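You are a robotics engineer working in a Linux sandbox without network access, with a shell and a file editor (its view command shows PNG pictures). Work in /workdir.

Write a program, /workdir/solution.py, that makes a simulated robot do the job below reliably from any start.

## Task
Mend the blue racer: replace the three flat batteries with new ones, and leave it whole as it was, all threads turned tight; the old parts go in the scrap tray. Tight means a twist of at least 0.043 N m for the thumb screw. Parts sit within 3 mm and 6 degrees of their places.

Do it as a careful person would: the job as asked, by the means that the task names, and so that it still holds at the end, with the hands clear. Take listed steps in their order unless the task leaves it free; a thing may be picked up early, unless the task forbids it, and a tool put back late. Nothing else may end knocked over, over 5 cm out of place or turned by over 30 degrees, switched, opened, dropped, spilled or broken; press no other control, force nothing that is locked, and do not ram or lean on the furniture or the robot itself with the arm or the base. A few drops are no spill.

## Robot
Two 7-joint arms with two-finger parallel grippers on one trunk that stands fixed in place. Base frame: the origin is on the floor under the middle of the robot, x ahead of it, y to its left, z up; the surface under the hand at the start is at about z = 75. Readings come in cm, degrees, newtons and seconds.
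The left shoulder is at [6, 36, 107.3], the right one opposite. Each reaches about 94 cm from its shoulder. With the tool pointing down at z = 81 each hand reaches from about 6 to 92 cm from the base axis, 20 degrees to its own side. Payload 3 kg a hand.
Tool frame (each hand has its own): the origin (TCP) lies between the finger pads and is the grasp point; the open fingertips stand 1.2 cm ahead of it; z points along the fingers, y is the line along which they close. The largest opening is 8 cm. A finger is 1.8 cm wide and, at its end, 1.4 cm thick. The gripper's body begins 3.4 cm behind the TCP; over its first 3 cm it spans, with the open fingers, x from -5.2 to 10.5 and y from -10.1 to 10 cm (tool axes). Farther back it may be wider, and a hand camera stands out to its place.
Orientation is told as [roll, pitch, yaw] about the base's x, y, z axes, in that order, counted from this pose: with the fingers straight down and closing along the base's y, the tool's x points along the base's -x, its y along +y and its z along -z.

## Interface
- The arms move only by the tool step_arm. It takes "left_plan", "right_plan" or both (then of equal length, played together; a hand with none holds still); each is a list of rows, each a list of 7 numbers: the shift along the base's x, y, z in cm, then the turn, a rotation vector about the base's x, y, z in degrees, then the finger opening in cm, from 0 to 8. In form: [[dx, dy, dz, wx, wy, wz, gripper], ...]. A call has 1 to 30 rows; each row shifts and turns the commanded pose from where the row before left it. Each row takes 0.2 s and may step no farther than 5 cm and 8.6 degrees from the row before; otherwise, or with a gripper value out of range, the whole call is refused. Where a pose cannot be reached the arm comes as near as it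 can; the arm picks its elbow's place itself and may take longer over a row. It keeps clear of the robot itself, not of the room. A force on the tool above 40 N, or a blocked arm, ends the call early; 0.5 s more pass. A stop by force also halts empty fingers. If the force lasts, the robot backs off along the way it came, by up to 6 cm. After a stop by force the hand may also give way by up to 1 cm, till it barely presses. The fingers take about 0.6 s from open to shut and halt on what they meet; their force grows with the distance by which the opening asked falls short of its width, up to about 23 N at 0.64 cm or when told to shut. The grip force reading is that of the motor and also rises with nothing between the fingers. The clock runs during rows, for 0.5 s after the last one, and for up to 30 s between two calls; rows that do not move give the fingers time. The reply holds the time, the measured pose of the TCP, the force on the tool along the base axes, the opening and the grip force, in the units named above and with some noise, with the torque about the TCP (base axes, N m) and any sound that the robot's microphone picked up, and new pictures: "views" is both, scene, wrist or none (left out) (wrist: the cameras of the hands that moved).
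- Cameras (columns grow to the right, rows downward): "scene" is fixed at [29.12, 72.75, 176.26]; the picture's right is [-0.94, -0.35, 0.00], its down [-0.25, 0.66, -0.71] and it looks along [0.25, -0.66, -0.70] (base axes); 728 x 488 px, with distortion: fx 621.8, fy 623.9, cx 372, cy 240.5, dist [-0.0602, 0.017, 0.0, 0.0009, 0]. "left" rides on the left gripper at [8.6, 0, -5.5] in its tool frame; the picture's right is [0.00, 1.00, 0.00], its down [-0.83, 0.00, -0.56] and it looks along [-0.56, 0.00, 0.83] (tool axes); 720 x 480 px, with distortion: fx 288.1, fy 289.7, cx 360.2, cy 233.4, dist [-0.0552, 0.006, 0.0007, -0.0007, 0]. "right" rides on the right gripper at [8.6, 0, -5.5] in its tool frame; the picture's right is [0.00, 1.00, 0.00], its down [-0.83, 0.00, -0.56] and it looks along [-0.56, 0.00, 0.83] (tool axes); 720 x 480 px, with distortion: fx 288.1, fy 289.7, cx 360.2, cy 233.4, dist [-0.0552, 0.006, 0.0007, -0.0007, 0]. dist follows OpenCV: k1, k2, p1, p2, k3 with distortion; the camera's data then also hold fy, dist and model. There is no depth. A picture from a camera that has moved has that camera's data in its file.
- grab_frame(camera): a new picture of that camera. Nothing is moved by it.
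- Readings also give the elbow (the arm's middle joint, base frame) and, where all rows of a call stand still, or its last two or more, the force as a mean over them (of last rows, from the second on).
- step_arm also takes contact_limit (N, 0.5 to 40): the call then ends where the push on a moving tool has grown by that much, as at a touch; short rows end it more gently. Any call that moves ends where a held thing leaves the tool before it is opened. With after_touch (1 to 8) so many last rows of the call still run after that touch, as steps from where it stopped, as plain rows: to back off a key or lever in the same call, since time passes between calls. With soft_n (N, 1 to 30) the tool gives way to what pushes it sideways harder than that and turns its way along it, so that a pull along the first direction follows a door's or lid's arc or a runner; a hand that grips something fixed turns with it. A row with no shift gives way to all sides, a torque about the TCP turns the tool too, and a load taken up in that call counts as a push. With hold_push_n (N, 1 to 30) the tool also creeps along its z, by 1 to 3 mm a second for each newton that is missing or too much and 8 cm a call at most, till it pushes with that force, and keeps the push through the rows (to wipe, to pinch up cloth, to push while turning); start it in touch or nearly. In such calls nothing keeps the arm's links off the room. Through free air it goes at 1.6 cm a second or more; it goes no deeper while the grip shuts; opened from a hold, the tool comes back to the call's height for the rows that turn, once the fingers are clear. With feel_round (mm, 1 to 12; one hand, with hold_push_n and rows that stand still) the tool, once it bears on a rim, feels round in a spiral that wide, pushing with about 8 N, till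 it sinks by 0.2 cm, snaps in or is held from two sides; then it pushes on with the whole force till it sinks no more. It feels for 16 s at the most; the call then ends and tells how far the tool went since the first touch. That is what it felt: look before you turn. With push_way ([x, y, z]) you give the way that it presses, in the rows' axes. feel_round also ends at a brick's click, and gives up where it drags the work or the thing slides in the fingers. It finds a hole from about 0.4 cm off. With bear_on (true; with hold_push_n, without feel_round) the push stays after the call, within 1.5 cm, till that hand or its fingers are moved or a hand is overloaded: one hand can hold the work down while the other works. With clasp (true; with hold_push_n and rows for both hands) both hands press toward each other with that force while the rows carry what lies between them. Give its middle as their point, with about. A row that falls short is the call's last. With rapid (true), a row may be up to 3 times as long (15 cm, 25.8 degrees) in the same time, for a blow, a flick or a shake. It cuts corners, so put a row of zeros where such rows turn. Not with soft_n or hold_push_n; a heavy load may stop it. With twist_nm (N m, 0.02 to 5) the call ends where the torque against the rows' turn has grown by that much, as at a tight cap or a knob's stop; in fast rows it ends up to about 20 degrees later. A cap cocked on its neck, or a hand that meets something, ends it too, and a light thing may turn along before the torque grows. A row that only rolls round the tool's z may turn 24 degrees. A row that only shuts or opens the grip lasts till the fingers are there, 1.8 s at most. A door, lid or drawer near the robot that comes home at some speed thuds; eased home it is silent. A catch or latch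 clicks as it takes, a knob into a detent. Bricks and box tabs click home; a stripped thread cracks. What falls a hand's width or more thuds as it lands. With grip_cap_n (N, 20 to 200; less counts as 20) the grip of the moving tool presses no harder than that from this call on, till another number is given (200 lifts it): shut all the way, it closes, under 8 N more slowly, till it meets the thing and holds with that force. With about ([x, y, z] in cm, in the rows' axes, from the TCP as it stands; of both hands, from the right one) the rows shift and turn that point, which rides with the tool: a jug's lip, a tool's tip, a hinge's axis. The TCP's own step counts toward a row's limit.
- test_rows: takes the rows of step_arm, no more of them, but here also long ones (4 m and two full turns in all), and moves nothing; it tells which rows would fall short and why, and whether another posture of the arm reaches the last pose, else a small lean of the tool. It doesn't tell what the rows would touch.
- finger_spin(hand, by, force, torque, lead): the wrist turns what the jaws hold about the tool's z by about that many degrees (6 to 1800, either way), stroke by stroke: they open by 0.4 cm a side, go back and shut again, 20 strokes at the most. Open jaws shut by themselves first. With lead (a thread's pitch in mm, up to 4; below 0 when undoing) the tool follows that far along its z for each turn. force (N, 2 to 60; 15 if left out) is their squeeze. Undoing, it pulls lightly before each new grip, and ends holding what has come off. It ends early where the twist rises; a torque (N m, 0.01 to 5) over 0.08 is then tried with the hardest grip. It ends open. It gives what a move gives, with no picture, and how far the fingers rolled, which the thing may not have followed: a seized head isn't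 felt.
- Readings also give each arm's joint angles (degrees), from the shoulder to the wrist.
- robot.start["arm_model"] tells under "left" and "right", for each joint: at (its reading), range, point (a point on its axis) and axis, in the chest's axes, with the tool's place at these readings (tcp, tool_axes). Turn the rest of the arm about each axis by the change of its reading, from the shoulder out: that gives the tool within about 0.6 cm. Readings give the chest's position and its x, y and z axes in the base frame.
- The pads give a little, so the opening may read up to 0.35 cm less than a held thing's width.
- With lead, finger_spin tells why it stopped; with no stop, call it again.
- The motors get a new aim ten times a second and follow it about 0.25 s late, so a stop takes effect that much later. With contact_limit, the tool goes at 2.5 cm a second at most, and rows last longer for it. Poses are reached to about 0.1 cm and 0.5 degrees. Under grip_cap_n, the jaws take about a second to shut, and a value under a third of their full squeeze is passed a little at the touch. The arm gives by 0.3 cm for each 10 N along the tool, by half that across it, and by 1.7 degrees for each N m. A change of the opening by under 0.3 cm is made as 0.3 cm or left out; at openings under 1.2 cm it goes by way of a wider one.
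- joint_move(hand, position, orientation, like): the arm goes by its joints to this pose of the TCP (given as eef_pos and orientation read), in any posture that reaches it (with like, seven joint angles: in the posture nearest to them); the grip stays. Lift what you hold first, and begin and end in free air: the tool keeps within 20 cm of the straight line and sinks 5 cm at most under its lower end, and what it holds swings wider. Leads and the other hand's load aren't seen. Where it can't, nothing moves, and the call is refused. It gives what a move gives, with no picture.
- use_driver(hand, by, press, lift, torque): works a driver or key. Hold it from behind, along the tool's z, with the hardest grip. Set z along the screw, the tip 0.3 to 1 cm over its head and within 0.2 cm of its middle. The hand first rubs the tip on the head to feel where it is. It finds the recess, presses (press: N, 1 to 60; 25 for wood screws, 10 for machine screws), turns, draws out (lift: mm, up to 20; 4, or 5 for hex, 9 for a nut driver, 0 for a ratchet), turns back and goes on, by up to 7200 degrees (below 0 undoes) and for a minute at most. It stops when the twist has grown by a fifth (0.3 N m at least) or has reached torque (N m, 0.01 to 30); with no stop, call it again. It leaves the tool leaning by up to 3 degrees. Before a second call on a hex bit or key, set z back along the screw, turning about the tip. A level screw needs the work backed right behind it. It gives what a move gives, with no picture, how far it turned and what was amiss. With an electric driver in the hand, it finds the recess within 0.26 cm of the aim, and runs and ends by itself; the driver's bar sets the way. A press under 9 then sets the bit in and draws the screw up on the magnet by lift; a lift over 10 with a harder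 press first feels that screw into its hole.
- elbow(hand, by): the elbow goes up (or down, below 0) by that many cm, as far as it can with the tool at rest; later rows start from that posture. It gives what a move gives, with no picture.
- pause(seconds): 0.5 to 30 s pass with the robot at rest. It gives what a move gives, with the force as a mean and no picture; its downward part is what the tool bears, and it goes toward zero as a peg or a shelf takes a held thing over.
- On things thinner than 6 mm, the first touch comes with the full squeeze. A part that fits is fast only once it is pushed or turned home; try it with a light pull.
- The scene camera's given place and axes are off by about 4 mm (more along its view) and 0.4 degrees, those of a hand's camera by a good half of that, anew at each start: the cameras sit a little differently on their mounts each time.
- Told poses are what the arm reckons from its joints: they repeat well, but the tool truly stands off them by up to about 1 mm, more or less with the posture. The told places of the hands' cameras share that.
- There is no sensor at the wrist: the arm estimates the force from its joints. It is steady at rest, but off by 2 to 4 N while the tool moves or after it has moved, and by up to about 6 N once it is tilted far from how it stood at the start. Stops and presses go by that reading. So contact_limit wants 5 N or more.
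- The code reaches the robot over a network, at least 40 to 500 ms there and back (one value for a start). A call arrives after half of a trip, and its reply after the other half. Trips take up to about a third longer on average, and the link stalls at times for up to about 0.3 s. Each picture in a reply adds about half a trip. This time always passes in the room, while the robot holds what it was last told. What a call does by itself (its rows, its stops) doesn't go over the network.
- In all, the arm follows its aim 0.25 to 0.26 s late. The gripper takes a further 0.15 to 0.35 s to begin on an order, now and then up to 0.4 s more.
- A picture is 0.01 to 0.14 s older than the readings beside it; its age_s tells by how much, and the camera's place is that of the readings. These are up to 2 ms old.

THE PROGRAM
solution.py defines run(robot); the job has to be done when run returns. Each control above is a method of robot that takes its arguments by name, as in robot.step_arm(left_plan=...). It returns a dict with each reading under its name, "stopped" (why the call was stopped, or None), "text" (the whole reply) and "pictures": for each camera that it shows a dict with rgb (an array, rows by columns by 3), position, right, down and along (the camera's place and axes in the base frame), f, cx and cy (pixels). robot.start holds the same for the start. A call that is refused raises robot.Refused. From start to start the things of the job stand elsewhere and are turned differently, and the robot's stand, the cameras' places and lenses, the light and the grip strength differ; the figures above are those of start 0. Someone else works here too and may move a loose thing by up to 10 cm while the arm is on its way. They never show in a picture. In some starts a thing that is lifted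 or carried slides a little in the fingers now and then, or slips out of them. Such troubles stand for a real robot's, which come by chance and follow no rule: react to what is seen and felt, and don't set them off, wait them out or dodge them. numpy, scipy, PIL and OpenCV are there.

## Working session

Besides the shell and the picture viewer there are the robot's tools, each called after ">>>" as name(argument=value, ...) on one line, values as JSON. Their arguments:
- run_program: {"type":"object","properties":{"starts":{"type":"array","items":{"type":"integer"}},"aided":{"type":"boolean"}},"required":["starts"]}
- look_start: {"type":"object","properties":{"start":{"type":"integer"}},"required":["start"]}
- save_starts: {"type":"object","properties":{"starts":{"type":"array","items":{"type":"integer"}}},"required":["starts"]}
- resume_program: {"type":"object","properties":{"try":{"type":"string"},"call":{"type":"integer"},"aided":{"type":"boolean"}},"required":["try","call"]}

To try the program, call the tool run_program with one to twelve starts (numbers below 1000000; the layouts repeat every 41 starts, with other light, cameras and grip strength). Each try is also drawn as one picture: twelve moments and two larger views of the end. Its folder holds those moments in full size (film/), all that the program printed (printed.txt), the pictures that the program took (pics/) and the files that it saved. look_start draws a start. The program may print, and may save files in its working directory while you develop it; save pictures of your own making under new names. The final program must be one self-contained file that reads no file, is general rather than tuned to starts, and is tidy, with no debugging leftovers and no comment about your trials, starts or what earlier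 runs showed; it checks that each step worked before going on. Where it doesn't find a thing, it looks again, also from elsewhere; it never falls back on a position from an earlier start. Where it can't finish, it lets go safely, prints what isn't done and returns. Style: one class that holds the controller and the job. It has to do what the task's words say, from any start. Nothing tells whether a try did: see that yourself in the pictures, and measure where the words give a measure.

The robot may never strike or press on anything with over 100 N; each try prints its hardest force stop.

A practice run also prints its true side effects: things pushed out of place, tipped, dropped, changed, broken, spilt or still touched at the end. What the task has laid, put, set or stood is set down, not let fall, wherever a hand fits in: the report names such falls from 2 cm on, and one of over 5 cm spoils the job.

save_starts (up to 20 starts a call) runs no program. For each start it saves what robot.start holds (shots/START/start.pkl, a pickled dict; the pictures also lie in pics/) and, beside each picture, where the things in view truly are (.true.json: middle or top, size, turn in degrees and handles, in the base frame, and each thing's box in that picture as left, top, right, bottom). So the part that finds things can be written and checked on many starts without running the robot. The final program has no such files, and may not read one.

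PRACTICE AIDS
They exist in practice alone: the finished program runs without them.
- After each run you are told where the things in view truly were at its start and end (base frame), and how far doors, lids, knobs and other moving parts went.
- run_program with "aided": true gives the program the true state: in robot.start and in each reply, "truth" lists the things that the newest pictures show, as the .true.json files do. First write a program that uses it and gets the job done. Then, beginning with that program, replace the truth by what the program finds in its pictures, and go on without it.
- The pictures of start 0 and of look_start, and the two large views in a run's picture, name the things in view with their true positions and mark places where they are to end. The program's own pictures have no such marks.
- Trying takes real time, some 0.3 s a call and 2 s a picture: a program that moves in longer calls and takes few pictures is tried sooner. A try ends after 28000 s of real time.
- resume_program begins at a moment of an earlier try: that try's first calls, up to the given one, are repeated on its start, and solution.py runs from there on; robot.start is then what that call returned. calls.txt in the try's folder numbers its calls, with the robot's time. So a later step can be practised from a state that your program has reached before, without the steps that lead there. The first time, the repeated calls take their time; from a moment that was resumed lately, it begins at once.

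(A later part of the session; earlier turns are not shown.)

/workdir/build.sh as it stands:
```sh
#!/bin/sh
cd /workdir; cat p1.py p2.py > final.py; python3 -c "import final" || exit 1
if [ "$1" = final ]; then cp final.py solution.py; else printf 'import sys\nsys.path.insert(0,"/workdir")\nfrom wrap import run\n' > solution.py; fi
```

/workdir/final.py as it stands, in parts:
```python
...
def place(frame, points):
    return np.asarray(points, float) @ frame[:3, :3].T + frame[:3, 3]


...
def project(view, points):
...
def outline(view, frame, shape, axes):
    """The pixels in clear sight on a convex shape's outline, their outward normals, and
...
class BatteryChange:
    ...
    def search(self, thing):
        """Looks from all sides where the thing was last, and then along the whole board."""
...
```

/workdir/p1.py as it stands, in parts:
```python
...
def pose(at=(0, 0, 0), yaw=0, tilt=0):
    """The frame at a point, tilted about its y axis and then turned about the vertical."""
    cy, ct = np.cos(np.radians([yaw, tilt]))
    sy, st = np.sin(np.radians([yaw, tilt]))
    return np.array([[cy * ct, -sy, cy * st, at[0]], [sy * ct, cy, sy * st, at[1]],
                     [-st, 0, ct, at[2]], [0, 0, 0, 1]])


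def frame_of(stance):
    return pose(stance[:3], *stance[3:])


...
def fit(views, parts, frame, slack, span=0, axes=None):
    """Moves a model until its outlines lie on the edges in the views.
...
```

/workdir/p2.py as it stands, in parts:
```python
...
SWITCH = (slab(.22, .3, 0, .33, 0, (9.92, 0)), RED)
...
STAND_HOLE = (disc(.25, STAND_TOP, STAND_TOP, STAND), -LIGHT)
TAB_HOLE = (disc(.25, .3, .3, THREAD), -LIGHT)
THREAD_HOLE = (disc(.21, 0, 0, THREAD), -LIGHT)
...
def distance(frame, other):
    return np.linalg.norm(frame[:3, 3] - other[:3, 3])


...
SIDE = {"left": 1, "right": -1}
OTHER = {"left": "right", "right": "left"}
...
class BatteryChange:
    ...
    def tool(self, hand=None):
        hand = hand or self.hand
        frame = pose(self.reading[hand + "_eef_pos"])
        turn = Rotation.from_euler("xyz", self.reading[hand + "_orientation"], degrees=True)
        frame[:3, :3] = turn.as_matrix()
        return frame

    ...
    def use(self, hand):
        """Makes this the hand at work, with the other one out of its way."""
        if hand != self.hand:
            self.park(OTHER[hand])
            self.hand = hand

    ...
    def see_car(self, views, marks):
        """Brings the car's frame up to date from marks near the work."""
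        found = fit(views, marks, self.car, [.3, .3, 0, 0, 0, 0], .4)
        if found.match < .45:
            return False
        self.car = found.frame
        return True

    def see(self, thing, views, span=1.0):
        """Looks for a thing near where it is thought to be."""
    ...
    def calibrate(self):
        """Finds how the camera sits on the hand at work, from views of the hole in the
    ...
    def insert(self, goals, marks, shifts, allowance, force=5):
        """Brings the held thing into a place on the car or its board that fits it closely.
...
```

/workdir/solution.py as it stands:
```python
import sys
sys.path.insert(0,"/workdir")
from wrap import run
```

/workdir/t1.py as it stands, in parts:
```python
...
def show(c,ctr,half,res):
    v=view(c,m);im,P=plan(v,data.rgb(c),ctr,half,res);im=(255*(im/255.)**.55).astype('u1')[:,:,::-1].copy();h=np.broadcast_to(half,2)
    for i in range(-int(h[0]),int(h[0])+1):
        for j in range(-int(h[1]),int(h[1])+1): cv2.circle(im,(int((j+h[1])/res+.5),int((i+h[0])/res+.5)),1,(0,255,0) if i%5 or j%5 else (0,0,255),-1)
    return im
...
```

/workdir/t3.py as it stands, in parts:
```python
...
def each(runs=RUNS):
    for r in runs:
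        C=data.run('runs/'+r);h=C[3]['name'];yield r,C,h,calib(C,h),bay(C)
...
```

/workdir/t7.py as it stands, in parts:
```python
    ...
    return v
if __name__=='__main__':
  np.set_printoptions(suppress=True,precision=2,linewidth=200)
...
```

View /workdir/runs/027_start3/film.png

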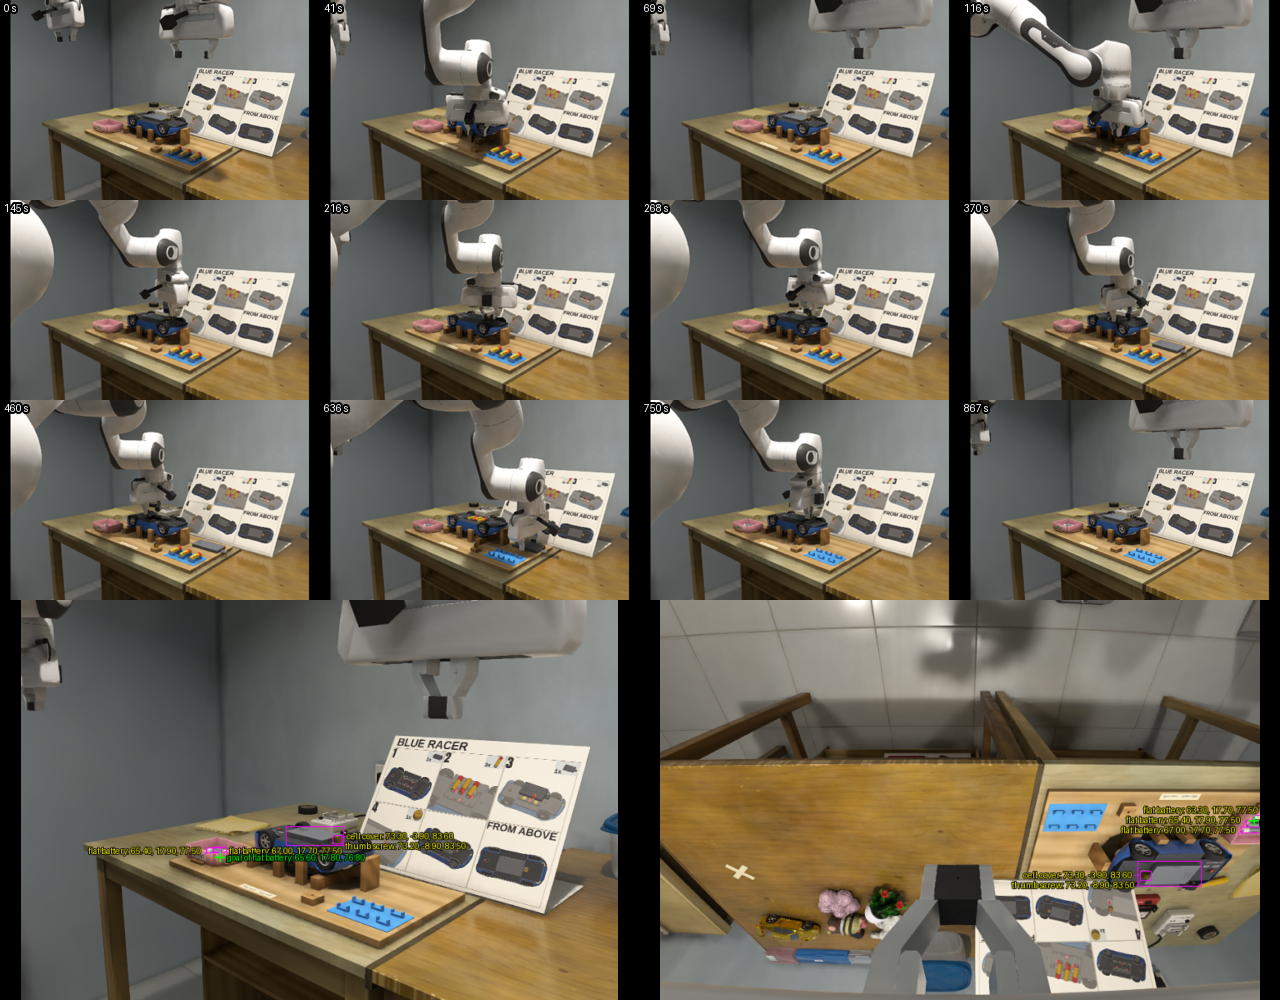

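```bash
cd /workdir && cat > show.py <<'E'
"""python3 show.py run pattern [max] [half] [zoom]: overlays of fits"""
import sys,pickle,re,glob,os,cv2,numpy as np
import final as F
def load(run):
    views,fits=pickle.load(open(f'runs/{run}/fits.pkl','rb'))
    files=sorted(glob.glob(f'runs/{run}/pics/*.png'),key=lambda f:int(os.path.basename(f).split('_')[0]))
    first={h:[f for f in files if os.path.basename(f)==f'000_{h}.png'] for h in F.SIDE};rest=[f for f in files if not os.path.basename(f).startswith('000_')];k=0
    for v in views:
        v.clear=np.unpackbits(v.clear).reshape(480,720)
        if v.call<=0 or 'survey'==v.st.split('<')[0]: v.file=(first[v.hand] or [None])[0]
        else: v.file=rest[k];k+=1
    return views,fits
def ready(v):
    if not hasattr(v,'log'): v.rgb=cv2.imread(v.file)[:,:,::-1].copy();v.log=cv2.GaussianBlur(np.log(v.rgb.astype('f4')+8),(0,0),.7)
    return v
def draw(v,parts,frames,half=100,zoom=2,text=''):
    ready(v);c=F.project(v,F.place(frames[-1],np.mean([p.mean(0) for p,_ in parts],0))).round().astype(int);im=(255*(v.rgb/255.)**.55).astype('u1')[:,:,::-1].copy()
    im[cv2.Canny(v.clear*255,50,100)>0]=(255,0,255)
    im=cv2.warpAffine(im,np.array([[zoom,0,(half-c[0])*zoom+(zoom-1)/2],[0,zoom,(half-c[1])*zoom+(zoom-1)/2]],float),(int(2*half*zoom),)*2,flags=cv2.INTER_CUBIC)
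    for T,col in zip(frames[::-1],((0,255,0),(0,0,255))):
        for P,w in parts:
            o=F.outline(v,T,P,np.eye(3))
            if o:
                for p in o[0][::(1 if col[1] else 3)]: cv2.circle(im,tuple(((p-c+half)*zoom+(zoom-1)/2).round().astype(int).tolist()),1,col,-1)
    cv2.putText(im,text,(3,14),0,.45,(0,255,255));return im
def sheet(ims,cols,f='v/a.png'):
    ims=ims+[0*ims[0]]*(-len(ims)%cols);cv2.imwrite(f,np.vstack([np.hstack(ims[i:i+cols]) for i in range(0,len(ims),cols)]))
np.set_printoptions(suppress=True,linewidth=200,precision=2)
if __name__=='__main__':
    views,fits=load(sys.argv[1]);a=sys.argv[3:]+[None]*3;half=int(a[1] or 110);zoom=float(a[2] or 1.6)
    ims=[draw(views[n],parts,[f0,f1],half,zoom,f'{n} {st} {m:.2f}') for st,ns,parts,f0,f1,m,*_ in fits for n in ns[:1] if re.search(sys.argv[2],f'{st} #{n}#')][:int(a[0] or 15)]
    sheet(ims,int(1800/ims[0].shape[1]))
E
awk '/STEP <lambda>/{n++} n>=1&&n<=3' runs/027_start3/log.txt | grep -E "fit see_car|CAR|close_on|fit see_grasp" | cut -c1-150 | head -40; sed -n '/STEP start_screw/,$p' runs/027_start3/log.txt | tail -42 | cut -c1-190; python3 show.py 027_start3 'see_car<sight' 10 200 0.9
```

```text
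     fit see_car<sight [34] m 0.71 d [-0.06, -0.08, 0.0, -0.0, -0.0]
   CAR True [73.23, -3.1, 83.07, 90.06, -0.0]
     fit see_car<sight [35] m 0.66 d [0.01, 0.04, 0.0, -0.0, -0.0]
   CAR True [73.24, -3.06, 83.07, 90.06, -0.0]
c171 371.8 r close_on<take<scrap [73.29, -5.53, 84.66] [-0.1, -0.1, 90.3] Fz -0.3 Mz 0.06 w 4.79 j7 -63.6  
     fit see_grasp<look [36] m 0.86 d [0.0, 0.1, 0.0, -0.05, 0.02]
     fit see_grasp<look [36] m 0.07 d [-0.0, 0.12, -0.0, -0.0, -0.0]
     fit see_grasp<look [36] m 0.07 d [-0.0, 0.12, -0.0, -0.0, -0.0]
     fit see_grasp<look [37] m 0.32 d [-0.44, 0.01, 0.0, -0.01, -0.0]
     fit see_grasp<look [37] m 0.88 d [0.0, 0.0, -0.0, -0.03, -0.0]
     fit see_grasp<look [37] m 0.42 d [-0.3, 0.0, 0.0, 0.04, 0.0]
     fit see_grasp<look [38] m 0.33 d [-0.44, 0.01, 0.0, -0.0, -0.0]
     fit see_grasp<look [38] m 0.86 d [-0.05, 0.0, -0.01, -0.01, -0.01]
     fit see_grasp<look [38] m 0.28 d [-0.36, 0.01, -0.0, 0.02, 0.0]
     fit see_car<sight [40] m 0.87 d [0.08, -0.05, 0.0, -0.0, -0.0]
   CAR True [73.32, -3.11, 83.07, 90.06, -0.0]
     fit see_car<sight [41] m 0.86 d [-0.02, -0.01, 0.0, -0.0, -0.0]
   CAR True [73.29, -3.12, 83.07, 90.06, -0.0]
c195 411.0 r close_on<take<scrap [73.27, -3.11, 84.62] [0.0, 0.1, 90.3] Fz -0.8 Mz 0.11 w 4.79 j7 -61.4  
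     fit see_grasp<look [42] m 0.93 d [-0.0, 0.15, 0.01, -0.02, 0.01]
     fit see_grasp<look [42] m 0.02 d [-0.0, 0.25, -0.0, 0.0, -0.0]
     fit see_grasp<look [42] m 0.04 d [-0.0, 0.22, -0.0, -0.0, -0.0]
     fit see_grasp<look [43] m 0.0 d [-0.54, 0.01, -0.0, 0.0, -0.0]
     fit see_grasp<look [43] m 0.84 d [-0.05, 0.0, -0.0, -0.02, -0.01]
     fit see_grasp<look [43] m 0.0 d [0.28, -0.0, -0.0, -0.0, -0.0]
     fit see_grasp<look [44] m 0.05 d [-0.55, 0.01, -0.02, -0.0, -0.0]
     fit see_grasp<look [44] m 0.79 d [0.0, 0.0, -0.0, -0.0, -0.01]
     fit see_grasp<look [44] m 0.0 d [0.35, -0.0, 0.01, -0.0, -0.0]
     fit see_car<sight [46] m 0.68 d [-0.09, -0.03, 0.0, -0.0, -0.0]
   CAR True [73.21, -3.15, 83.07, 90.06, -0.0]
     fit see_car<sight [47] m 0.68 d [0.0, -0.01, 0.0, -0.0, -0.0]
   CAR True [73.21, -3.16, 83.07, 90.06, -0.0]
c226 457.6 r close_on<take<scrap [73.14, -0.7, 84.69] [0.0, -0.4, 90.3] Fz 1.3 Mz -0.03 w 4.79 j7 -60.2  
     fit see_grasp<look [48] m 0.71 d [-0.0, 0.38, -0.0, 0.01, -0.01]
     fit see_grasp<look [48] m 0.0 d [-0.0, 0.43, 0.0, 0.0, -0.0]
     fit see_grasp<look [48] m 0.0 d [-0.0, 0.29, 0.0, -0.0, 0.0]
     fit see_grasp<look [49] m 0.19 d [0.14, -0.0, 0.03, 0.0, -0.0]
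     fit see_grasp<look [49] m 0.34 d [-0.14, 0.0, -0.04, 0.01, 0.0]
     fit see_grasp<look [49] m 0.05 d [0.16, -0.0, 0.04, 0.0, -0.0]
     fit see_grasp<look [50] m 0.17 d [0.07, -0.0, 0.01, 0.0, -0.0]
   LOWER the thumb screw -0.02
c372 692.5 r start_screw [73.23, -8.98, 85.41] [0.1, 0.3, -76.5] Fz -1.9 Mz 0.08 w 1.5 j7 88.4  
c373 694.0 r start_screw [73.23, -8.98, 85.42] [0.1, 0.3, -76.9] Fz 0.7 Mz 0.04 w 2.62 j7 88.8  
c374 695.1 r settle<start_screw [73.25, -9.0, 85.53] [0.1, 0.3, -76.9] Fz -0.2 Mz 0.01 w 2.62 j7 88.8  
c375 696.2 r settle<start_screw [73.24, -8.96, 85.42] [-0.4, 0.1, -76.9] Fz -0.1 Mz 0.07 w 2.62 j7 89.0  
c376 697.3 r settle<start_screw [73.23, -8.95, 85.43] [0.3, -0.1, -76.9] Fz -0.4 Mz 0.05 w 2.62 j7 89.1  
c377 700.6 r strokes<start_screw [73.16, -9.04, 85.44] [0.2, -0.2, -149.2] Fz -0.7 Mz -0.06 w 2.62 j7 -174.2  
c378 705.5 r strokes<start_screw [73.23, -9.0, 85.44] [0.1, -0.1, -77.3] Fz 1.0 Mz 0.0 w 1.5 j7 89.6  
c379 710.1 r strokes<start_screw [73.21, -8.97, 85.49] [0.4, 0.0, -149.4] Fz 0.8 Mz 0.07 w 2.59 j7 -173.9  
c380 715.0 r strokes<start_screw [73.22, -8.97, 85.43] [0.2, -0.4, -76.9] Fz 1.2 Mz -0.02 w 1.47 j7 89.2  
c381 719.6 r strokes<start_screw [73.23, -9.0, 85.48] [0.5, -0.1, -149.3] Fz -0.1 Mz 0.05 w 2.59 j7 -174.0  
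c382 724.5 r strokes<start_screw [73.23, -9.0, 85.43] [0.3, 0.0, -77.3] Fz -0.4 Mz 0.03 w 1.47 j7 89.5  
c383 729.3 r strokes<start_screw [73.21, -8.98, 85.52] [0.2, 0.0, -149.0] Fz 0.9 Mz 0.03 w 2.59 j7 -174.3  
c384 733.4 r strokes<start_screw [73.25, -9.02, 85.46] [0.3, 0.0, -77.2] Fz 0.4 Mz 0.14 w 1.5 j7 89.4  
c385 737.5 r strokes<start_screw [73.21, -9.0, 85.5] [0.3, -0.2, -148.9] Fz 0.4 Mz -0.01 w 2.59 j7 -174.2  
c386 741.6 r strokes<start_screw [73.25, -9.02, 85.44] [0.3, -0.2, -77.3] Fz 0.2 Mz -0.03 w 1.47 j7 89.0  
c387 743.1 r start_screw [73.24, -8.97, 85.48] [0.3, -0.2, -77.2] Fz -0.2 Mz -0.05 w 2.59 j7 89.0  
c388 744.2 r start_screw [73.19, -8.98, 86.98] [0.3, -0.2, -77.2] Fz 1.0 Mz 0.04 w 2.59 j7 89.2  
c389 745.3 r feel_head<start_screw [73.26, -8.99, 87.14] [-0.4, 0.0, -77.2] Fz 0.0 Mz -0.06 w 2.59 j7 89.2  
c390 747.2 r feel_head<start_screw [73.21, -9.0, 86.68] [0.0, 0.2, -77.2] Fz 0.1 Mz -0.01 w 0.0 j7 88.9  
c391 750.0 r touch<feel_head<start_screw [73.26, -8.97, 85.79] [0.0, 0.2, -77.2] Fz 0.5 Mz 0.07 w 0.0 j7 88.8 stopped in row 11 (right hand): the force on the tool change 
c392 751.1 r feel_head<start_screw [73.2, -8.97, 86.97] [0.0, 0.2, -77.2] Fz -0.2 Mz -0.02 w 0.0 j7 89.0  
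   HEAD 1.52
STEP tighten
c393 756.6 r tighten [73.23, -8.97, 86.96] [0.0, 0.1, 67.1] Fz -0.7 Mz -0.07 w 2.59 j7 -42.6  
c394 758.1 r settle<tighten [73.24, -8.96, 85.49] [0.0, 0.0, 67.0] Fz 1.2 Mz 0.06 w 2.59 j7 -42.5  
c395 797.7 r tighten [73.24, -9.05, 85.39] [0.3, -0.6, 67.0] Fz -0.2 Mz 0.04 w 2.48 j7 -40.3  ['fingers rolled: 540.0', 'strokes: 5']
c396 798.9 r settle<tighten [73.21, -8.99, 85.48] [0.0, 0.1, 67.0] Fz -0.9 Mz 0.01 w 2.48 j7 -39.8  
c397 824.0 r tighten [73.28, -8.92, 85.48] [-0.1, 0.0, 69.9] Fz -1.3 Mz 0.01 w 2.48 j7 -42.2 the twist at the wrist rose to the torque asked for ['fingers rolled: 102.0', 'strokes: 4', 'stop
c398 825.0 r settle<tighten [73.21, -8.98, 85.51] [-0.1, 0.0, 69.9] Fz -1.4 Mz 0.0 w 2.48 j7 -42.2  
c399 826.1 r settle<tighten [73.2, -8.97, 85.48] [-0.1, 0.0, 69.9] Fz -1.5 Mz 0.0 w 2.48 j7 -42.2  
c400 851.0 r tighten [73.2, -8.87, 85.41] [0.3, -0.2, 95.4] Fz 0.6 Mz 0.05 w 2.48 j7 -65.5 the twist at the wrist rose to the torque asked for ['fingers rolled: 90.0', 'strokes: 4', 'stopped
c401 852.1 r tighten [73.2, -8.87, 85.42] [0.3, -0.2, 95.4] Fz 0.8 Mz 0.06 w 2.48 j7 -65.5  
c402 853.2 r tighten [73.21, -8.87, 86.89] [0.1, -0.2, 95.4] Fz 0.4 Mz 0.01 w 2.48 j7 -65.6  
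c403 854.3 r feel_head<tighten [73.24, -9.03, 87.15] [0.1, -0.2, 95.4] Fz 0.2 Mz 0.17 w 2.48 j7 -65.8  
c404 856.4 r feel_head<tighten [73.17, -8.91, 86.71] [-0.2, 0.2, 95.4] Fz 0.7 Mz 0.26 w 0.0 j7 -65.3  
c405 859.8 r touch<feel_head<tighten [73.17, -8.98, 85.69] [-0.2, 0.2, 95.4] Fz 0.5 Mz 0.0 w 0.0 j7 -65.2 stopped in row 13 (right hand): the force on the tool change 
c406 860.9 r feel_head<tighten [73.23, -8.94, 86.91] [0.3, 0.5, 95.4] Fz 0.8 Mz -0.06 w 0.0 j7 -65.4  
   HEAD 1.42
PRINT The racer is mended.
c407 863.0 r park [73.18, -8.97, 96.98] [-0.1, 0.2, 95.4] Fz -1.4 Mz 0.01 w 0.0 j7 -66.7  
c408 866.6 r park [41.95, -46.98, 107.98] [0.3, -0.1, -0.2] Fz -0.2 Mz -0.04 w 0.0 j7 -17.4  
```

View /workdir/v/a.png

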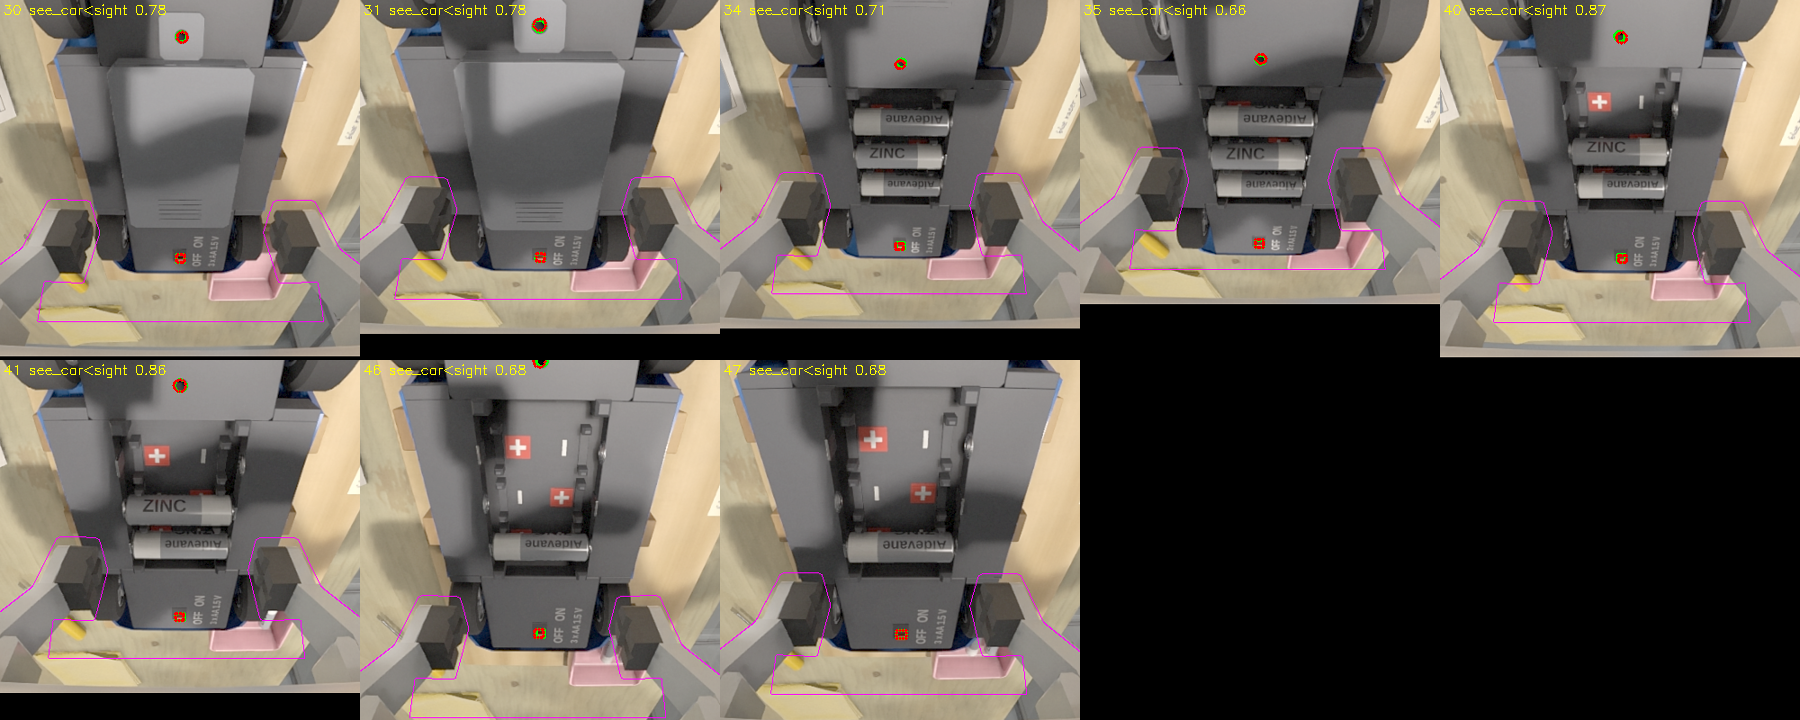

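```bash
cd /workdir && cat > ed.py <<'E'
def sub(pairs,f='p2.py'):
    s=open(f).read()
    for a,b in pairs:
        assert s.count(a)==1,(s.count(a),a)
        s=s.replace(a,b)
    open(f,'w').write(s)
E
python3 - <<'E'
from ed import sub
sub([
("""        self.mount = {hand: np.zeros(6) for hand in SIDE}
""","""        self.mount = {hand: np.zeros(6) for hand in SIDE}
        self.offset = {hand: np.zeros(3) for hand in SIDE}
"""),
("""pose(self.reading[hand + "_eef_pos"])""","""pose(self.reading[hand + "_eef_pos"] + self.offset[hand])"""),
("""told_at=np.array(picture["position"]),""","""told_at=picture["position"] + self.offset[hand],"""),
("""        hand, change = hand or self.hand, np.asarray(change, float)
        start, spin""","""        hand, change = hand or self.hand, np.array(change, float)
        change[3:] *= abs(change[3:]) > .45
        start, spin"""),
("""        frames.insert(0, frame_of(start) if spin else self.tool(hand))
""","""        askew = abs(self.tool(hand)[2, 1]) > np.radians(.45) and not spin
        frames.insert(0, self.tool(hand) if askew else frame_of(start))
"""),
("""        found = max((fit([view], parts[:2 if "battery" in thing.name else 1], tool @ thing.grasp,
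                         [.2, .02, .05, .3, 1, .3], .5, tool[:3, :3]) for parts in thing.looks),
                    key=lambda each: each.match)
        if found.match > .5:""","""        looks = thing.looks if "battery" in thing.name else [thing.looks[0][:1]]
        found = max((fit([view], parts, tool @ thing.grasp, [.2, .02, .05, .3, 1, .3], .5,
                         tool[:3, :3]) for parts in looks), key=lambda each: each.match)
        if found.match > .55:"""),
("""        if thing.seat is not None:
            self.see_car(views, [SWITCH, STAND_HOLE if thing is self.screw else THREAD_HOLE])
            thing.frame = self.car @ thing.seat
        elif not self.see(thing, views, span):
            raise RuntimeError(f"{thing.name} is not where it was")
""","""        if thing.seat is None:
            if not self.see(thing, views, span):
                raise RuntimeError(f"{thing.name} is not where it was")
        elif thing is self.cover or not self.see(thing, views, .3):
            marks = [SWITCH, TAB_HOLE if thing is self.cover else THREAD_HOLE]
            found = fit(views, marks, self.car, [.3, .3, 0, 0, 0, 0], .6)
            if found.match > .5 and distance(found.frame, self.car) > .3:
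                self.car = found.frame
            thing.frame, thing.seen = self.car @ thing.seat, True
"""),
("""        for hand in (self.hand, OTHER[self.hand]):
            self.use(hand)
            views = self.calibrate()
""","""        views, car = self.calibrate(), self.car.copy()
        self.use(OTHER[self.hand])
        self.calibrate()
        if distance(car, self.car) < .5:
            self.offset[self.hand] += (car - self.car)[:3, 3]
            self.car = car
"""),
])
E
./build.sh; cat > sm.sh <<'E'
#!/bin/sh
grep -E "$2" runs/$1/log.txt | cut -c1-${3:-170}
E
chmod +x sm.sh
```

```text
(no output)
```

>>> run_program(starts=[6,10,14,18,26,13], aided=true)

```text
start 6: the program ran to its end; ended at 727 s after 346 calls; force stops 0; side effects: none; picture: runs/028_start6/film.png
truly, at the start (base frame, cm): fresh battery middle [54.3, -19.7, 77.7], turned -90.0 degrees; fresh battery middle [54.3, -23.5, 77.7], turned -90.0 degrees; fresh battery middle [54.3, -27.3, 77.7], turned -90.0 degrees; cell cover middle [63.3, -3.9, 83.6], turned -90.0 degrees; thumb screw middle [63.3, -8.9, 83.5], turned -90.0 degrees; rally scrap top [55.5, 17.7, 76.8], turned -90.0 degrees; scrap tray middle [55.5, 17.7, 77.9], turned -90.0 degrees; blue racer middle [63.3, -3.2, 80.5], turned -90.0 degrees; battery job board middle [60.5, -3.0, 78.6], turned -90.0 degrees; screwdriver middle [79.2, 21.3, 75.8], turned -70.0 degrees; test button middle [85.0, 7.0, 77.0], slid to -0.0 (shut 0.0, open 0.3); battery tester middle [89.0, 7.0, 76.5], turned -90.0 degrees
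truly, at the end (base frame, cm): fresh battery middle [63.3, -3.1, 83.0], turned 90.0 degrees; fresh battery middle [63.3, -5.6, 83.0], turned -89.0 degrees; fresh battery middle [58.0, -12.9, 77.1], turned 91.0 degrees; cell cover middle [66.3, -24.7, 76.9], turned -90.0 degrees; thumb screw middle [52.0, -13.5, 77.7], turned 176.0 degrees; flat battery middle [57.8, 17.7, 77.5], turned -179.0 degrees; flat battery middle [55.5, 17.7, 77.5], turned 0.0 degrees; flat battery middle [53.6, 17.8, 77.5], turned 1.0 degrees; rally scrap top [55.5, 17.7, 76.8], turned -90.0 degrees; scrap tray middle [55.5, 17.7, 77.9], turned -90.0 degrees
truly, parts that move: test button slides from 0 (shut) to 3 (open) mm: -0 at the start, -0 to -0 on the way, -0 at the end; tester spring slides from 0 (shut) to 3 (open) mm: -0 at the start, -0 to -0 on the way, -0 at the end; tester needle turns from 0 (shut) to 85 (open) degrees: 0 at the start, 0 to 0 on the way, 0 at the end; charger switch slides from 0 (shut) to 14 (open) mm: 0 at the start, 0 to 0 on the way, 0 at the end; green box lid turns from 0 (shut) to 115 (open) degrees: -0 at the start, -0 to -0 on the way, -0 at the end
c321 a new battery left the fingers
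c342 Stopped: a new battery lies where no hand gets at it. Not done: fit new battery 3, put the cover back, put the thumb screw back, tighten the thumb screw.
t 727.3

start 10: the program ran to its end; ended at 921 s after 547 calls; force stops 0; side effects: none; picture: runs/028_start10/film.png
truly, at the start (base frame, cm): fresh battery middle [54.3, -4.7, 77.7], turned -90.0 degrees; fresh battery middle [54.3, -8.5, 77.7], turned -90.0 degrees; fresh battery middle [54.3, -12.3, 77.7], turned -90.0 degrees; cell cover middle [63.3, 11.1, 83.6], turned -90.0 degrees; thumb screw middle [63.3, 6.1, 83.5], turned -90.0 degrees; rally scrap top [50.1, 8.6, 76.8], turned -168.0 degrees; blue racer middle [63.3, 11.8, 80.5], turned -90.0 degrees; scrap tray middle [50.1, 8.6, 77.9], turned -168.0 degrees; battery job board middle [60.5, 12.0, 78.6], turned -90.0 degrees; blue racer leaflet middle [86.3, -8.8, 88.3], turned -91.0 degrees; screwdriver middle [79.2, 36.3, 75.8], turned -70.0 degrees
truly, at the end (base frame, cm): fresh battery middle [66.4, 32.7, 77.1], turned -90.0 degrees; fresh battery middle [54.3, -8.5, 77.7], turned -90.0 degrees; fresh battery middle [54.3, -12.3, 77.7], turned -90.0 degrees; cell cover middle [66.2, -9.6, 76.9], turned -90.0 degrees; thumb screw middle [52.1, 1.5, 77.7], turned -55.0 degrees; flat battery middle [50.8, 6.3, 77.5], turned -78.0 degrees; flat battery middle [49.6, 10.7, 77.5], turned 104.0 degrees; flat battery middle [50.1, 8.7, 77.5], turned 102.0 degrees; rally scrap top [50.1, 8.6, 76.8], turned -168.0 degrees
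truly, parts that move: test button slides from 0 (shut) to 3 (open) mm: -0 at the start, -0 to -0 on the way, -0 at the end; tester spring slides from 0 (shut) to 3 (open) mm: -0 at the start, -0 to -0 on the way, -0 at the end; tester needle turns from 0 (shut) to 85 (open) degrees: 0 at the start, 0 to 0 on the way, 0 at the end; charger switch slides from 0 (shut) to 14 (open) mm: 0 at the start, 0 to 0 on the way, 0 at the end
c235 the hand does not get to its place
c274 the hand does not get to its place
c332 the hand does not get to its place
c365 the hand does not get to its place
c398 the hand does not get to its place
c431 the hand does not get to its place
c467 the hand does not get to its place
c499 the hand does not get to its place
c532 the hand does not get to its place
c543 Stopped: a step keeps going wrong. Not done: fit new battery 1, fit new battery 2, fit new battery 3, put the cover back, put the thumb screw back, tighten the thumb screw.
t 921.4

start 14: the program ran to its end; ended at 949 s after 450 calls; force stops 0; side effects: none; picture: runs/028_start14/film.png
truly, at the start (base frame, cm): fresh battery middle [54.3, -9.7, 77.7], turned -90.0 degrees; fresh battery middle [54.3, -13.5, 77.7], turned -90.0 degrees; fresh battery middle [54.3, -17.3, 77.7], turned -90.0 degrees; cell cover middle [63.3, 6.1, 83.6], turned -90.0 degrees; thumb screw middle [63.3, 1.1, 83.5], turned -90.0 degrees; rally scrap top [55.5, 27.7, 76.8], turned -90.0 degrees; scrap tray middle [55.5, 27.7, 77.9], turned -90.0 degrees; blue racer leaflet middle [84.3, -15.6, 88.3], turned -90.0 degrees; blue racer middle [63.3, 6.8, 80.5], turned -90.0 degrees; battery job board middle [60.5, 7.0, 78.6], turned -90.0 degrees; screwdriver middle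 [79.2, 31.3, 75.8], turned -70.0 degrees
truly, at the end (base frame, cm): cell cover middle [63.3, 6.1, 83.6], turned -89.0 degrees; thumb screw middle [63.4, 1.1, 83.5], turned 137.0 degrees; flat battery middle [57.3, 27.6, 77.5], turned 180.0 degrees; flat battery middle [55.1, 27.9, 77.5], turned 0.0 degrees; flat battery middle [53.2, 27.8, 77.5], turned 1.0 degrees; rally scrap top [55.5, 27.8, 76.8], turned -90.0 degrees; scrap tray middle [55.5, 27.8, 77.9], turned -90.0 degrees
truly, parts that move: test button slides from 0 (shut) to 3 (open) mm: -0 at the start, -0 to -0 on the way, -0 at the end; tester spring slides from 0 (shut) to 3 (open) mm: -0 at the start, -0 to -0 on the way, -0 at the end; tester needle turns from 0 (shut) to 85 (open) degrees: 0 at the start, 0 to 0 on the way, 0 at the end; charger switch slides from 0 (shut) to 14 (open) mm: 0 at the start, 0 to 0 on the way, 0 at the end; green box lid turns from 0 (shut) to 115 (open) degrees: -0 at the start, -0 to -0 on the way, -0 at the end
c340 the cover left the fingers
c448 The racer is mended.
t 948.8

start 18: the program ran to its end; ended at 698 s after 304 calls; force stops 0; side effects: none; picture: runs/028_start18/film.png
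truly, at the start (base frame, cm): fresh battery middle [59.3, -9.7, 77.7], turned -90.0 degrees; fresh battery middle [59.3, -13.5, 77.7], turned -90.0 degrees; fresh battery middle [59.3, -17.3, 77.7], turned -90.0 degrees; cell cover middle [68.3, 6.1, 83.6], turned -90.0 degrees; thumb screw middle [68.3, 1.1, 83.5], turned -90.0 degrees; rally scrap top [60.5, 27.7, 76.8], turned -90.0 degrees; scrap tray middle [60.5, 27.7, 77.9], turned -90.0 degrees; blue racer leaflet middle [89.7, -9.5, 88.3], turned -90.0 degrees; blue racer middle [68.3, 6.8, 80.5], turned -90.0 degrees; battery job board middle [65.5, 7.0, 78.6], turned -90.0 degrees
truly, at the end (base frame, cm): fresh battery middle [59.3, -9.7, 77.7], turned -90.0 degrees; fresh battery middle [59.3, -13.5, 77.7], turned -90.0 degrees; fresh battery middle [59.3, -17.3, 77.7], turned -90.0 degrees; cell cover middle [71.3, -14.7, 76.9], turned -90.0 degrees; thumb screw middle [56.9, -3.6, 77.7], turned 1.0 degrees; flat battery middle [68.2, 9.4, 83.0], turned -90.0 degrees
truly, parts that move: test button slides from 0 (shut) to 3 (open) mm: -0 at the start, -0 to -0 on the way, -0 at the end; tester spring slides from 0 (shut) to 3 (open) mm: -0 at the start, -0 to -0 on the way, -0 at the end; tester needle turns from 0 (shut) to 85 (open) degrees: 0 at the start, 0 to 0 on the way, 0 at the end; charger switch slides from 0 (shut) to 14 (open) mm: 0 at the start, 0 to 0 on the way, 0 at the end
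c198 a flat battery left the fingers
c220 the fingers have missed a flat battery
c235 a flat battery is not where it was
c258 the fingers have missed a flat battery
c275 the fingers do not get round a flat battery
c283 a flat battery is not where it was
c298 a flat battery is not where it was
c300 Stopped: a step keeps going wrong. Not done: scrap flat battery 2, scrap flat battery 3, read the bay's marks, fit new battery 1, fit new battery 2, fit new battery 3, put the cover back, put the thumb screw back, tighten the thumb screw.
t 697.5

start 26: the program ran to its end; ended at 589 s after 277 calls; force stops 0; side effects: rally car was pushed out of place; picture: runs/028_start26/film.png
truly, at the start (base frame, cm): fresh battery middle [69.3, -9.7, 77.7], turned -90.0 degrees; fresh battery middle [69.3, -13.5, 77.7], turned -90.0 degrees; fresh battery middle [69.3, -17.3, 77.7], turned -90.0 degrees; cell cover middle [78.3, 6.1, 83.6], turned -90.0 degrees; thumb screw middle [78.3, 1.1, 83.5], turned -90.0 degrees; rally scrap top [70.5, 27.7, 76.8], turned -90.0 degrees; scrap tray middle [70.5, 27.7, 77.9], turned -90.0 degrees
truly, at the end (base frame, cm): fresh battery middle [69.3, -9.7, 77.7], turned -90.0 degrees; fresh battery middle [69.3, -13.5, 77.7], turned -90.0 degrees; fresh battery middle [69.3, -17.3, 77.7], turned -90.0 degrees; cell cover middle [81.2, 29.1, 76.9], turned 89.0 degrees; thumb screw middle [66.9, -3.5, 77.7], turned 131.0 degrees; flat battery middle [77.4, 13.5, 85.1], turned -17.0 degrees; flat battery middle [68.1, 27.9, 77.5], turned -1.0 degrees; flat battery middle [82.1, 11.9, 85.0], turned -17.0 degrees; rally scrap top [70.5, 27.7, 76.8], turned -90.0 degrees
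truly, parts that move: test button slides from 0 (shut) to 3 (open) mm: -0 at the start, -0 to -0 on the way, -0 at the end; tester spring slides from 0 (shut) to 3 (open) mm: -0 at the start, -0 to -0 on the way, -0 at the end; tester needle turns from 0 (shut) to 85 (open) degrees: 0 at the start, 0 to 0 on the way, 0 at the end; charger switch slides from 0 (shut) to 14 (open) mm: 0 at the start, 0 to 0 on the way, 0 at the end; green box lid turns from 0 (shut) to 115 (open) degrees: -0 at the start, -0 to -0 on the way, -0 at the end; front charger spring slides from 0 (shut) to 3 (open) mm: -0 at the start, -0 to -0 on the way, -0 at the end
c166 the fingers have missed a flat battery
c210 the fingers do not get round a flat battery
c221 the fingers do not get round a flat battery
c232 the fingers do not get round a flat battery
c240 the fingers do not get round a flat battery
c250 the fingers do not get round a flat battery
c260 the fingers do not get round a flat battery
c271 the fingers do not get round a flat battery
c273 Stopped: a step keeps going wrong. Not done: scrap flat battery 2, scrap flat battery 3, read the bay's marks, fit new battery 1, fit new battery 2, fit new battery 3, put the cover back, put the thumb screw back, tighten the thumb screw.
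t 589.0

start 13: the program ran to its end; ended at 806 s after 403 calls; force stops 0; side effects: none; picture: runs/028_start13/film.png
truly, at the start (base frame, cm): fresh battery middle [69.3, -24.7, 77.7], turned -90.0 degrees; fresh battery middle [69.3, -28.5, 77.7], turned -90.0 degrees; fresh battery middle [69.3, -32.3, 77.7], turned -90.0 degrees; cell cover middle [78.3, -8.9, 83.6], turned -90.0 degrees; thumb screw middle [78.3, -13.9, 83.5], turned -90.0 degrees; rally scrap top [70.5, 12.7, 76.8], turned -90.0 degrees; scrap tray middle [70.5, 12.7, 77.9], turned -90.0 degrees; blue racer middle [78.3, -8.2, 80.5], turned -90.0 degrees; battery job board middle [75.5, -8.0, 78.6], turned -90.0 degrees
truly, at the end (base frame, cm): fresh battery middle [69.3, -24.7, 77.7], turned -90.0 degrees; fresh battery middle [69.3, -28.5, 77.7], turned -90.0 degrees; fresh battery middle [69.3, -32.3, 77.7], turned -90.0 degrees; cell cover middle [78.3, -8.9, 83.6], turned -90.0 degrees; thumb screw middle [78.3, -13.9, 83.5], turned -90.0 degrees; rally scrap top [70.5, 12.7, 76.8], turned -90.0 degrees
truly, parts that move: test button slides from 0 (shut) to 3 (open) mm: -0 at the start, -0 to -0 on the way, -0 at the end; tester spring slides from 0 (shut) to 3 (open) mm: -0 at the start, -0 to -0 on the way, -0 at the end; tester needle turns from 0 (shut) to 85 (open) degrees: 0 at the start, 0 to 0 on the way, 0 at the end
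c55 the stand is not felt
c112 the stand is not felt
c169 the stand is not felt
c226 the stand is not felt
c283 the stand is not felt
c340 the stand is not felt
c397 the stand is not felt
c399 Stopped: a step keeps going wrong. Not done: find the racer, undo the thumb screw, put the screw in its stand, take the cover off, scrap flat battery 1, scrap flat battery 2, scrap flat battery 3, read the bay's marks, fit new battery 1, fit new battery 2, fit new battery 3, put the cover back, put the thumb screw back, tighten the thumb screw.
t 805.6
```

```bash
cd /workdir; sed -n 1,200p runs/028_start13/log.txt | awk '/PRINT/{exit} {print}' | tail -48 | cut -c1-175; echo; grep -B14 -m1 "PRINT" runs/028_start10/log.txt | cut -c1-200
```

```text
     fit calibrate<survey [6] m 0.81 d [-0.85, 0.9, 0.0, -0.0, 0.0]
     fit calibrate<survey [7] m 1.0 d [-0.26, 0.32, -0.0, 0.0, -0.0]
     fit calibrate<survey [8] m 1.0 d [0.02, 0.15, -0.0, 0.0, -0.0]
     fit calibrate<survey [9] m 1.0 d [-0.03, 0.01, -0.0, 0.0, -0.0]
     fit calibrate<survey [10] m 1.0 d [-0.1, 0.28, -0.0, 0.0, 0.0]
     fit calibrate<survey [11] m 1.0 d [-0.39, 0.29, -0.0, -0.0, 0.0]
     fit calibrate<survey [12] m 1.0 d [-0.39, 0.04, -0.0, 0.0, -0.0]
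c27 54.5 r calibrate<survey [67.03, -18.53, 82.95] [0.1, 0.0, -0.3] Fz -1.6 Mz 0.15 w 0.0 j7 23.8  
c28 56.8 r descend<calibrate<survey [67.02, -18.5, 79.86] [0.0, 0.0, -0.2] Fz -0.5 Mz 0.42 w 0.0 j7 24.3  
c29 60.2 r touch<calibrate<survey [66.98, -18.54, 78.81] [0.0, 0.0, -0.2] Fz 0.3 Mz 0.26 w 0.0 j7 24.4 stopped in row 14 (right hand): the force on the tool change 
c30 61.6 r calibrate<survey [67.02, -18.52, 82.83] [0.0, 0.0, -0.2] Fz -0.2 Mz 0.28 w 0.0 j7 23.5  
     fit calibrate<survey [4, 5, 6, 7, 8] m 0.87 d [0.06, -0.04, 0.0, -0.24, 0.0]
   CAL right [-0.06, -0.07, -0.18, -0.11, -0.01, -0.18] [78.28, -8.01, 83.11, 89.89, 0.0]
c31 64.2 r park<use<survey [66.98, -18.46, 96.98] [0.1, 0.0, -0.2] Fz -0.4 Mz 0.21 w 0.0 j7 20.5  
c32 67.1 r park<use<survey [41.99, -46.99, 107.97] [0.1, -0.1, -0.2] Fz -1.1 Mz 0.24 w 0.0 j7 -15.7  
c33 68.7 l calibrate<survey [41.94, 46.97, 107.99] [0.0, 0.0, 0.0] Fz 0.1 Mz -0.13 w 3.02 j7 -10.6  
c34 74.2 l travel<look_round<calibrate [70.03, -10.0, 96.09] [-0.1, 0.1, 39.9] Fz -0.3 Mz -0.13 w 3.02 j7 78.4  
c35 PIC left
c36 78.3 l travel<look_round<calibrate [71.89, -7.69, 96.11] [0.0, 0.1, -70.0] Fz -0.5 Mz -0.32 w 3.02 j7 -30.3  
c37 PIC left
     fit calibrate<survey [13] m 0.75 d [0.1, 0.07, -0.0, 0.27, -0.0]
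c38 82.3 l travel<look_round<calibrate [70.59, -9.6, 90.17] [-0.2, 0.1, 180.0] Fz 1.3 Mz 0.08 w 3.02 j7 -134.3  
c39 PIC left
c40 85.8 l travel<look_round<calibrate [70.66, -9.56, 90.06] [-0.1, -0.1, -89.7] Fz -1.2 Mz 0.15 w 3.02 j7 -46.9  
c41 PIC left
c42 89.2 l travel<look_round<calibrate [70.68, -9.6, 90.14] [0.0, -0.1, 0.0] Fz -0.4 Mz -0.15 w 3.02 j7 38.9  
c43 PIC left
c44 91.2 l travel<calibrate<survey [68.07, -15.55, 89.09] [-0.1, 0.0, 37.9] Fz -0.7 Mz -0.19 w 3.02 j7 78.9  ['left hand out of reach, approached as far as the arm can: row 6 
c45 92.6 l descend<calibrate<survey [67.72, -16.1, 87.77] [-0.2, 0.0, 41.4] Fz -0.5 Mz -0.13 w 3.02 j7 82.2  ['left hand out of reach, approached as far as the arm can: row 4 
c46 PIC left
c47 94.1 l descend<calibrate<survey [67.45, -16.4, 86.73] [-0.2, 0.0, 25.0] Fz -1.1 Mz 0.02 w 3.02 j7 66.0  ['left hand out of reach, approached as far as the arm can: row 3 (
c48 PIC left
c49 95.9 l descend<calibrate<survey [67.21, -16.72, 85.96] [-0.2, 0.0, -3.8] Fz 1.1 Mz 0.0 w 3.02 j7 37.5  ['left hand out of reach, approached as far as the arm can: row 5 (r
c50 PIC left
c51 97.9 l descend<calibrate<survey [67.04, -16.89, 85.41] [-0.3, -0.3, -44.0] Fz -0.2 Mz -0.01 w 3.02 j7 -2.5  ['left hand out of reach, approached as far as the arm can: row
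c52 PIC left
     fit calibrate<survey [13] m 1.0 d [0.0, 0.0, -0.0, -0.0, -0.0]
     fit calibrate<survey [14] m 1.0 d [-0.21, -0.14, -0.0, -0.0, -0.0]
     fit calibrate<survey [15] m 1.0 d [-0.18, 0.14, -0.0, -0.0, -0.0]
     fit calibrate<survey [16] m 1.0 d [-0.19, -0.03, -0.0, 0.0, -0.0]
     fit calibrate<survey [17] m 1.0 d [-0.04, -0.02, -0.0, 0.0, -0.0]
     fit calibrate<survey [18] m 1.0 d [-0.12, -0.04, -0.0, -0.0, -0.0]
     fit calibrate<survey [19] m 1.0 d [-0.16, -0.06, -0.0, -0.0, -0.0]
     fit calibrate<survey [20] m 1.0 d [-0.17, -0.07, -0.0, 0.0, -0.0]
     fit calibrate<survey [21] m 1.0 d [-0.22, -0.09, -0.0, -0.0, -0.0]
c53 101.1 l calibrate<survey [66.81, -17.2, 84.78] [-0.3, -0.2, -32.8] Fz -0.7 Mz -0.09 w 0.0 j7 8.8  ['left hand out of reach, approached as far as the arm can: row 3 (row 3:
c54 102.3 l descend<calibrate<survey [66.7, -17.29, 83.86] [-0.2, -0.2, -26.8] Fz 0.7 Mz -0.11 w 0.0 j7 14.5  ['left hand out of reach, approached as far as the arm can: row 3
c55 107.7 l touch<calibrate<survey [66.65, -17.2, 81.68] [-0.3, -0.3, -26.8] Fz 1.3 Mz -0.19 w 0.0 j7 14.4  

     fit see<sight [48] m 0.82 d [0.24, 0.18, -0.0, -0.23, -0.0]
     fit see<sight [48] m 0.08 d [-0.22, 0.14, -0.0, 0.64, -0.0]
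     fit see<sight [48] m 0.19 d [0.1, 0.14, 0.0, 0.45, -0.0]
   SEE a flat battery True [63.49, 12.13, 83.04, 89.76, 0.0] err ([0.19, 0.03, 0.04], 90.0, 0)
c230 439.9 l descend<reach_for<take [60.97, 11.58, 88.73] [0.1, 0.0, 76.1] Fz 0.2 Mz -0.01 w 6.19 j7 119.2  ['left hand out of reach, approached as far as the arm can: row 1 (row 1: joint 1, 7 at its 
c231 PIC left
     fit see<sight [49] m 0.83 d [-0.14, -0.08, -0.0, -0.09, 0.0]
     fit see<sight [49] m 0.1 d [0.3, -0.12, 0.0, 0.52, -0.0]
     fit see<sight [49] m 0.12 d [-0.17, -0.13, -0.0, 0.18, -0.0]
   SEE a flat battery True [63.35, 12.04, 83.04, 89.67, 0.0] err ([0.05, -0.06, 0.04], 90.0, 0)
c232 440.8 l settle<reach_for<take [61.08, 11.7, 88.62] [0.3, 0.5, 76.6] Fz -0.6 Mz -0.02 w 6.19 j7 119.1  ['left hand out of reach, approached as far as the arm can: row 1 (row 1: joint 1, 7 at its e
c233 441.6 l settle<reach_for<take [61.24, 11.87, 88.54] [0.3, 0.5, 77.1] Fz -0.5 Mz 0.05 w 6.19 j7 119.4  ['left hand out of reach, approached as far as the arm can: row 1 (row 1: joint 1, 7 at its e
c234 442.3 l settle<reach_for<take [61.43, 11.95, 88.51] [0.5, 0.9, 77.6] Fz -1.0 Mz 0.08 w 6.19 j7 119.3  ['left hand out of reach, approached as far as the arm can: row 1 (row 1: joint 1, 7 at its e
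c235 443.1 l settle<reach_for<take [61.54, 12.09, 88.41] [0.6, 1.0, 78.1] Fz -1.0 Mz 0.0 w 6.19 j7 119.0  ['left hand out of reach, approached as far as the arm can: row 1 (row 1: joint 1, 7 at its en
PRINT the hand does not get to its place
```

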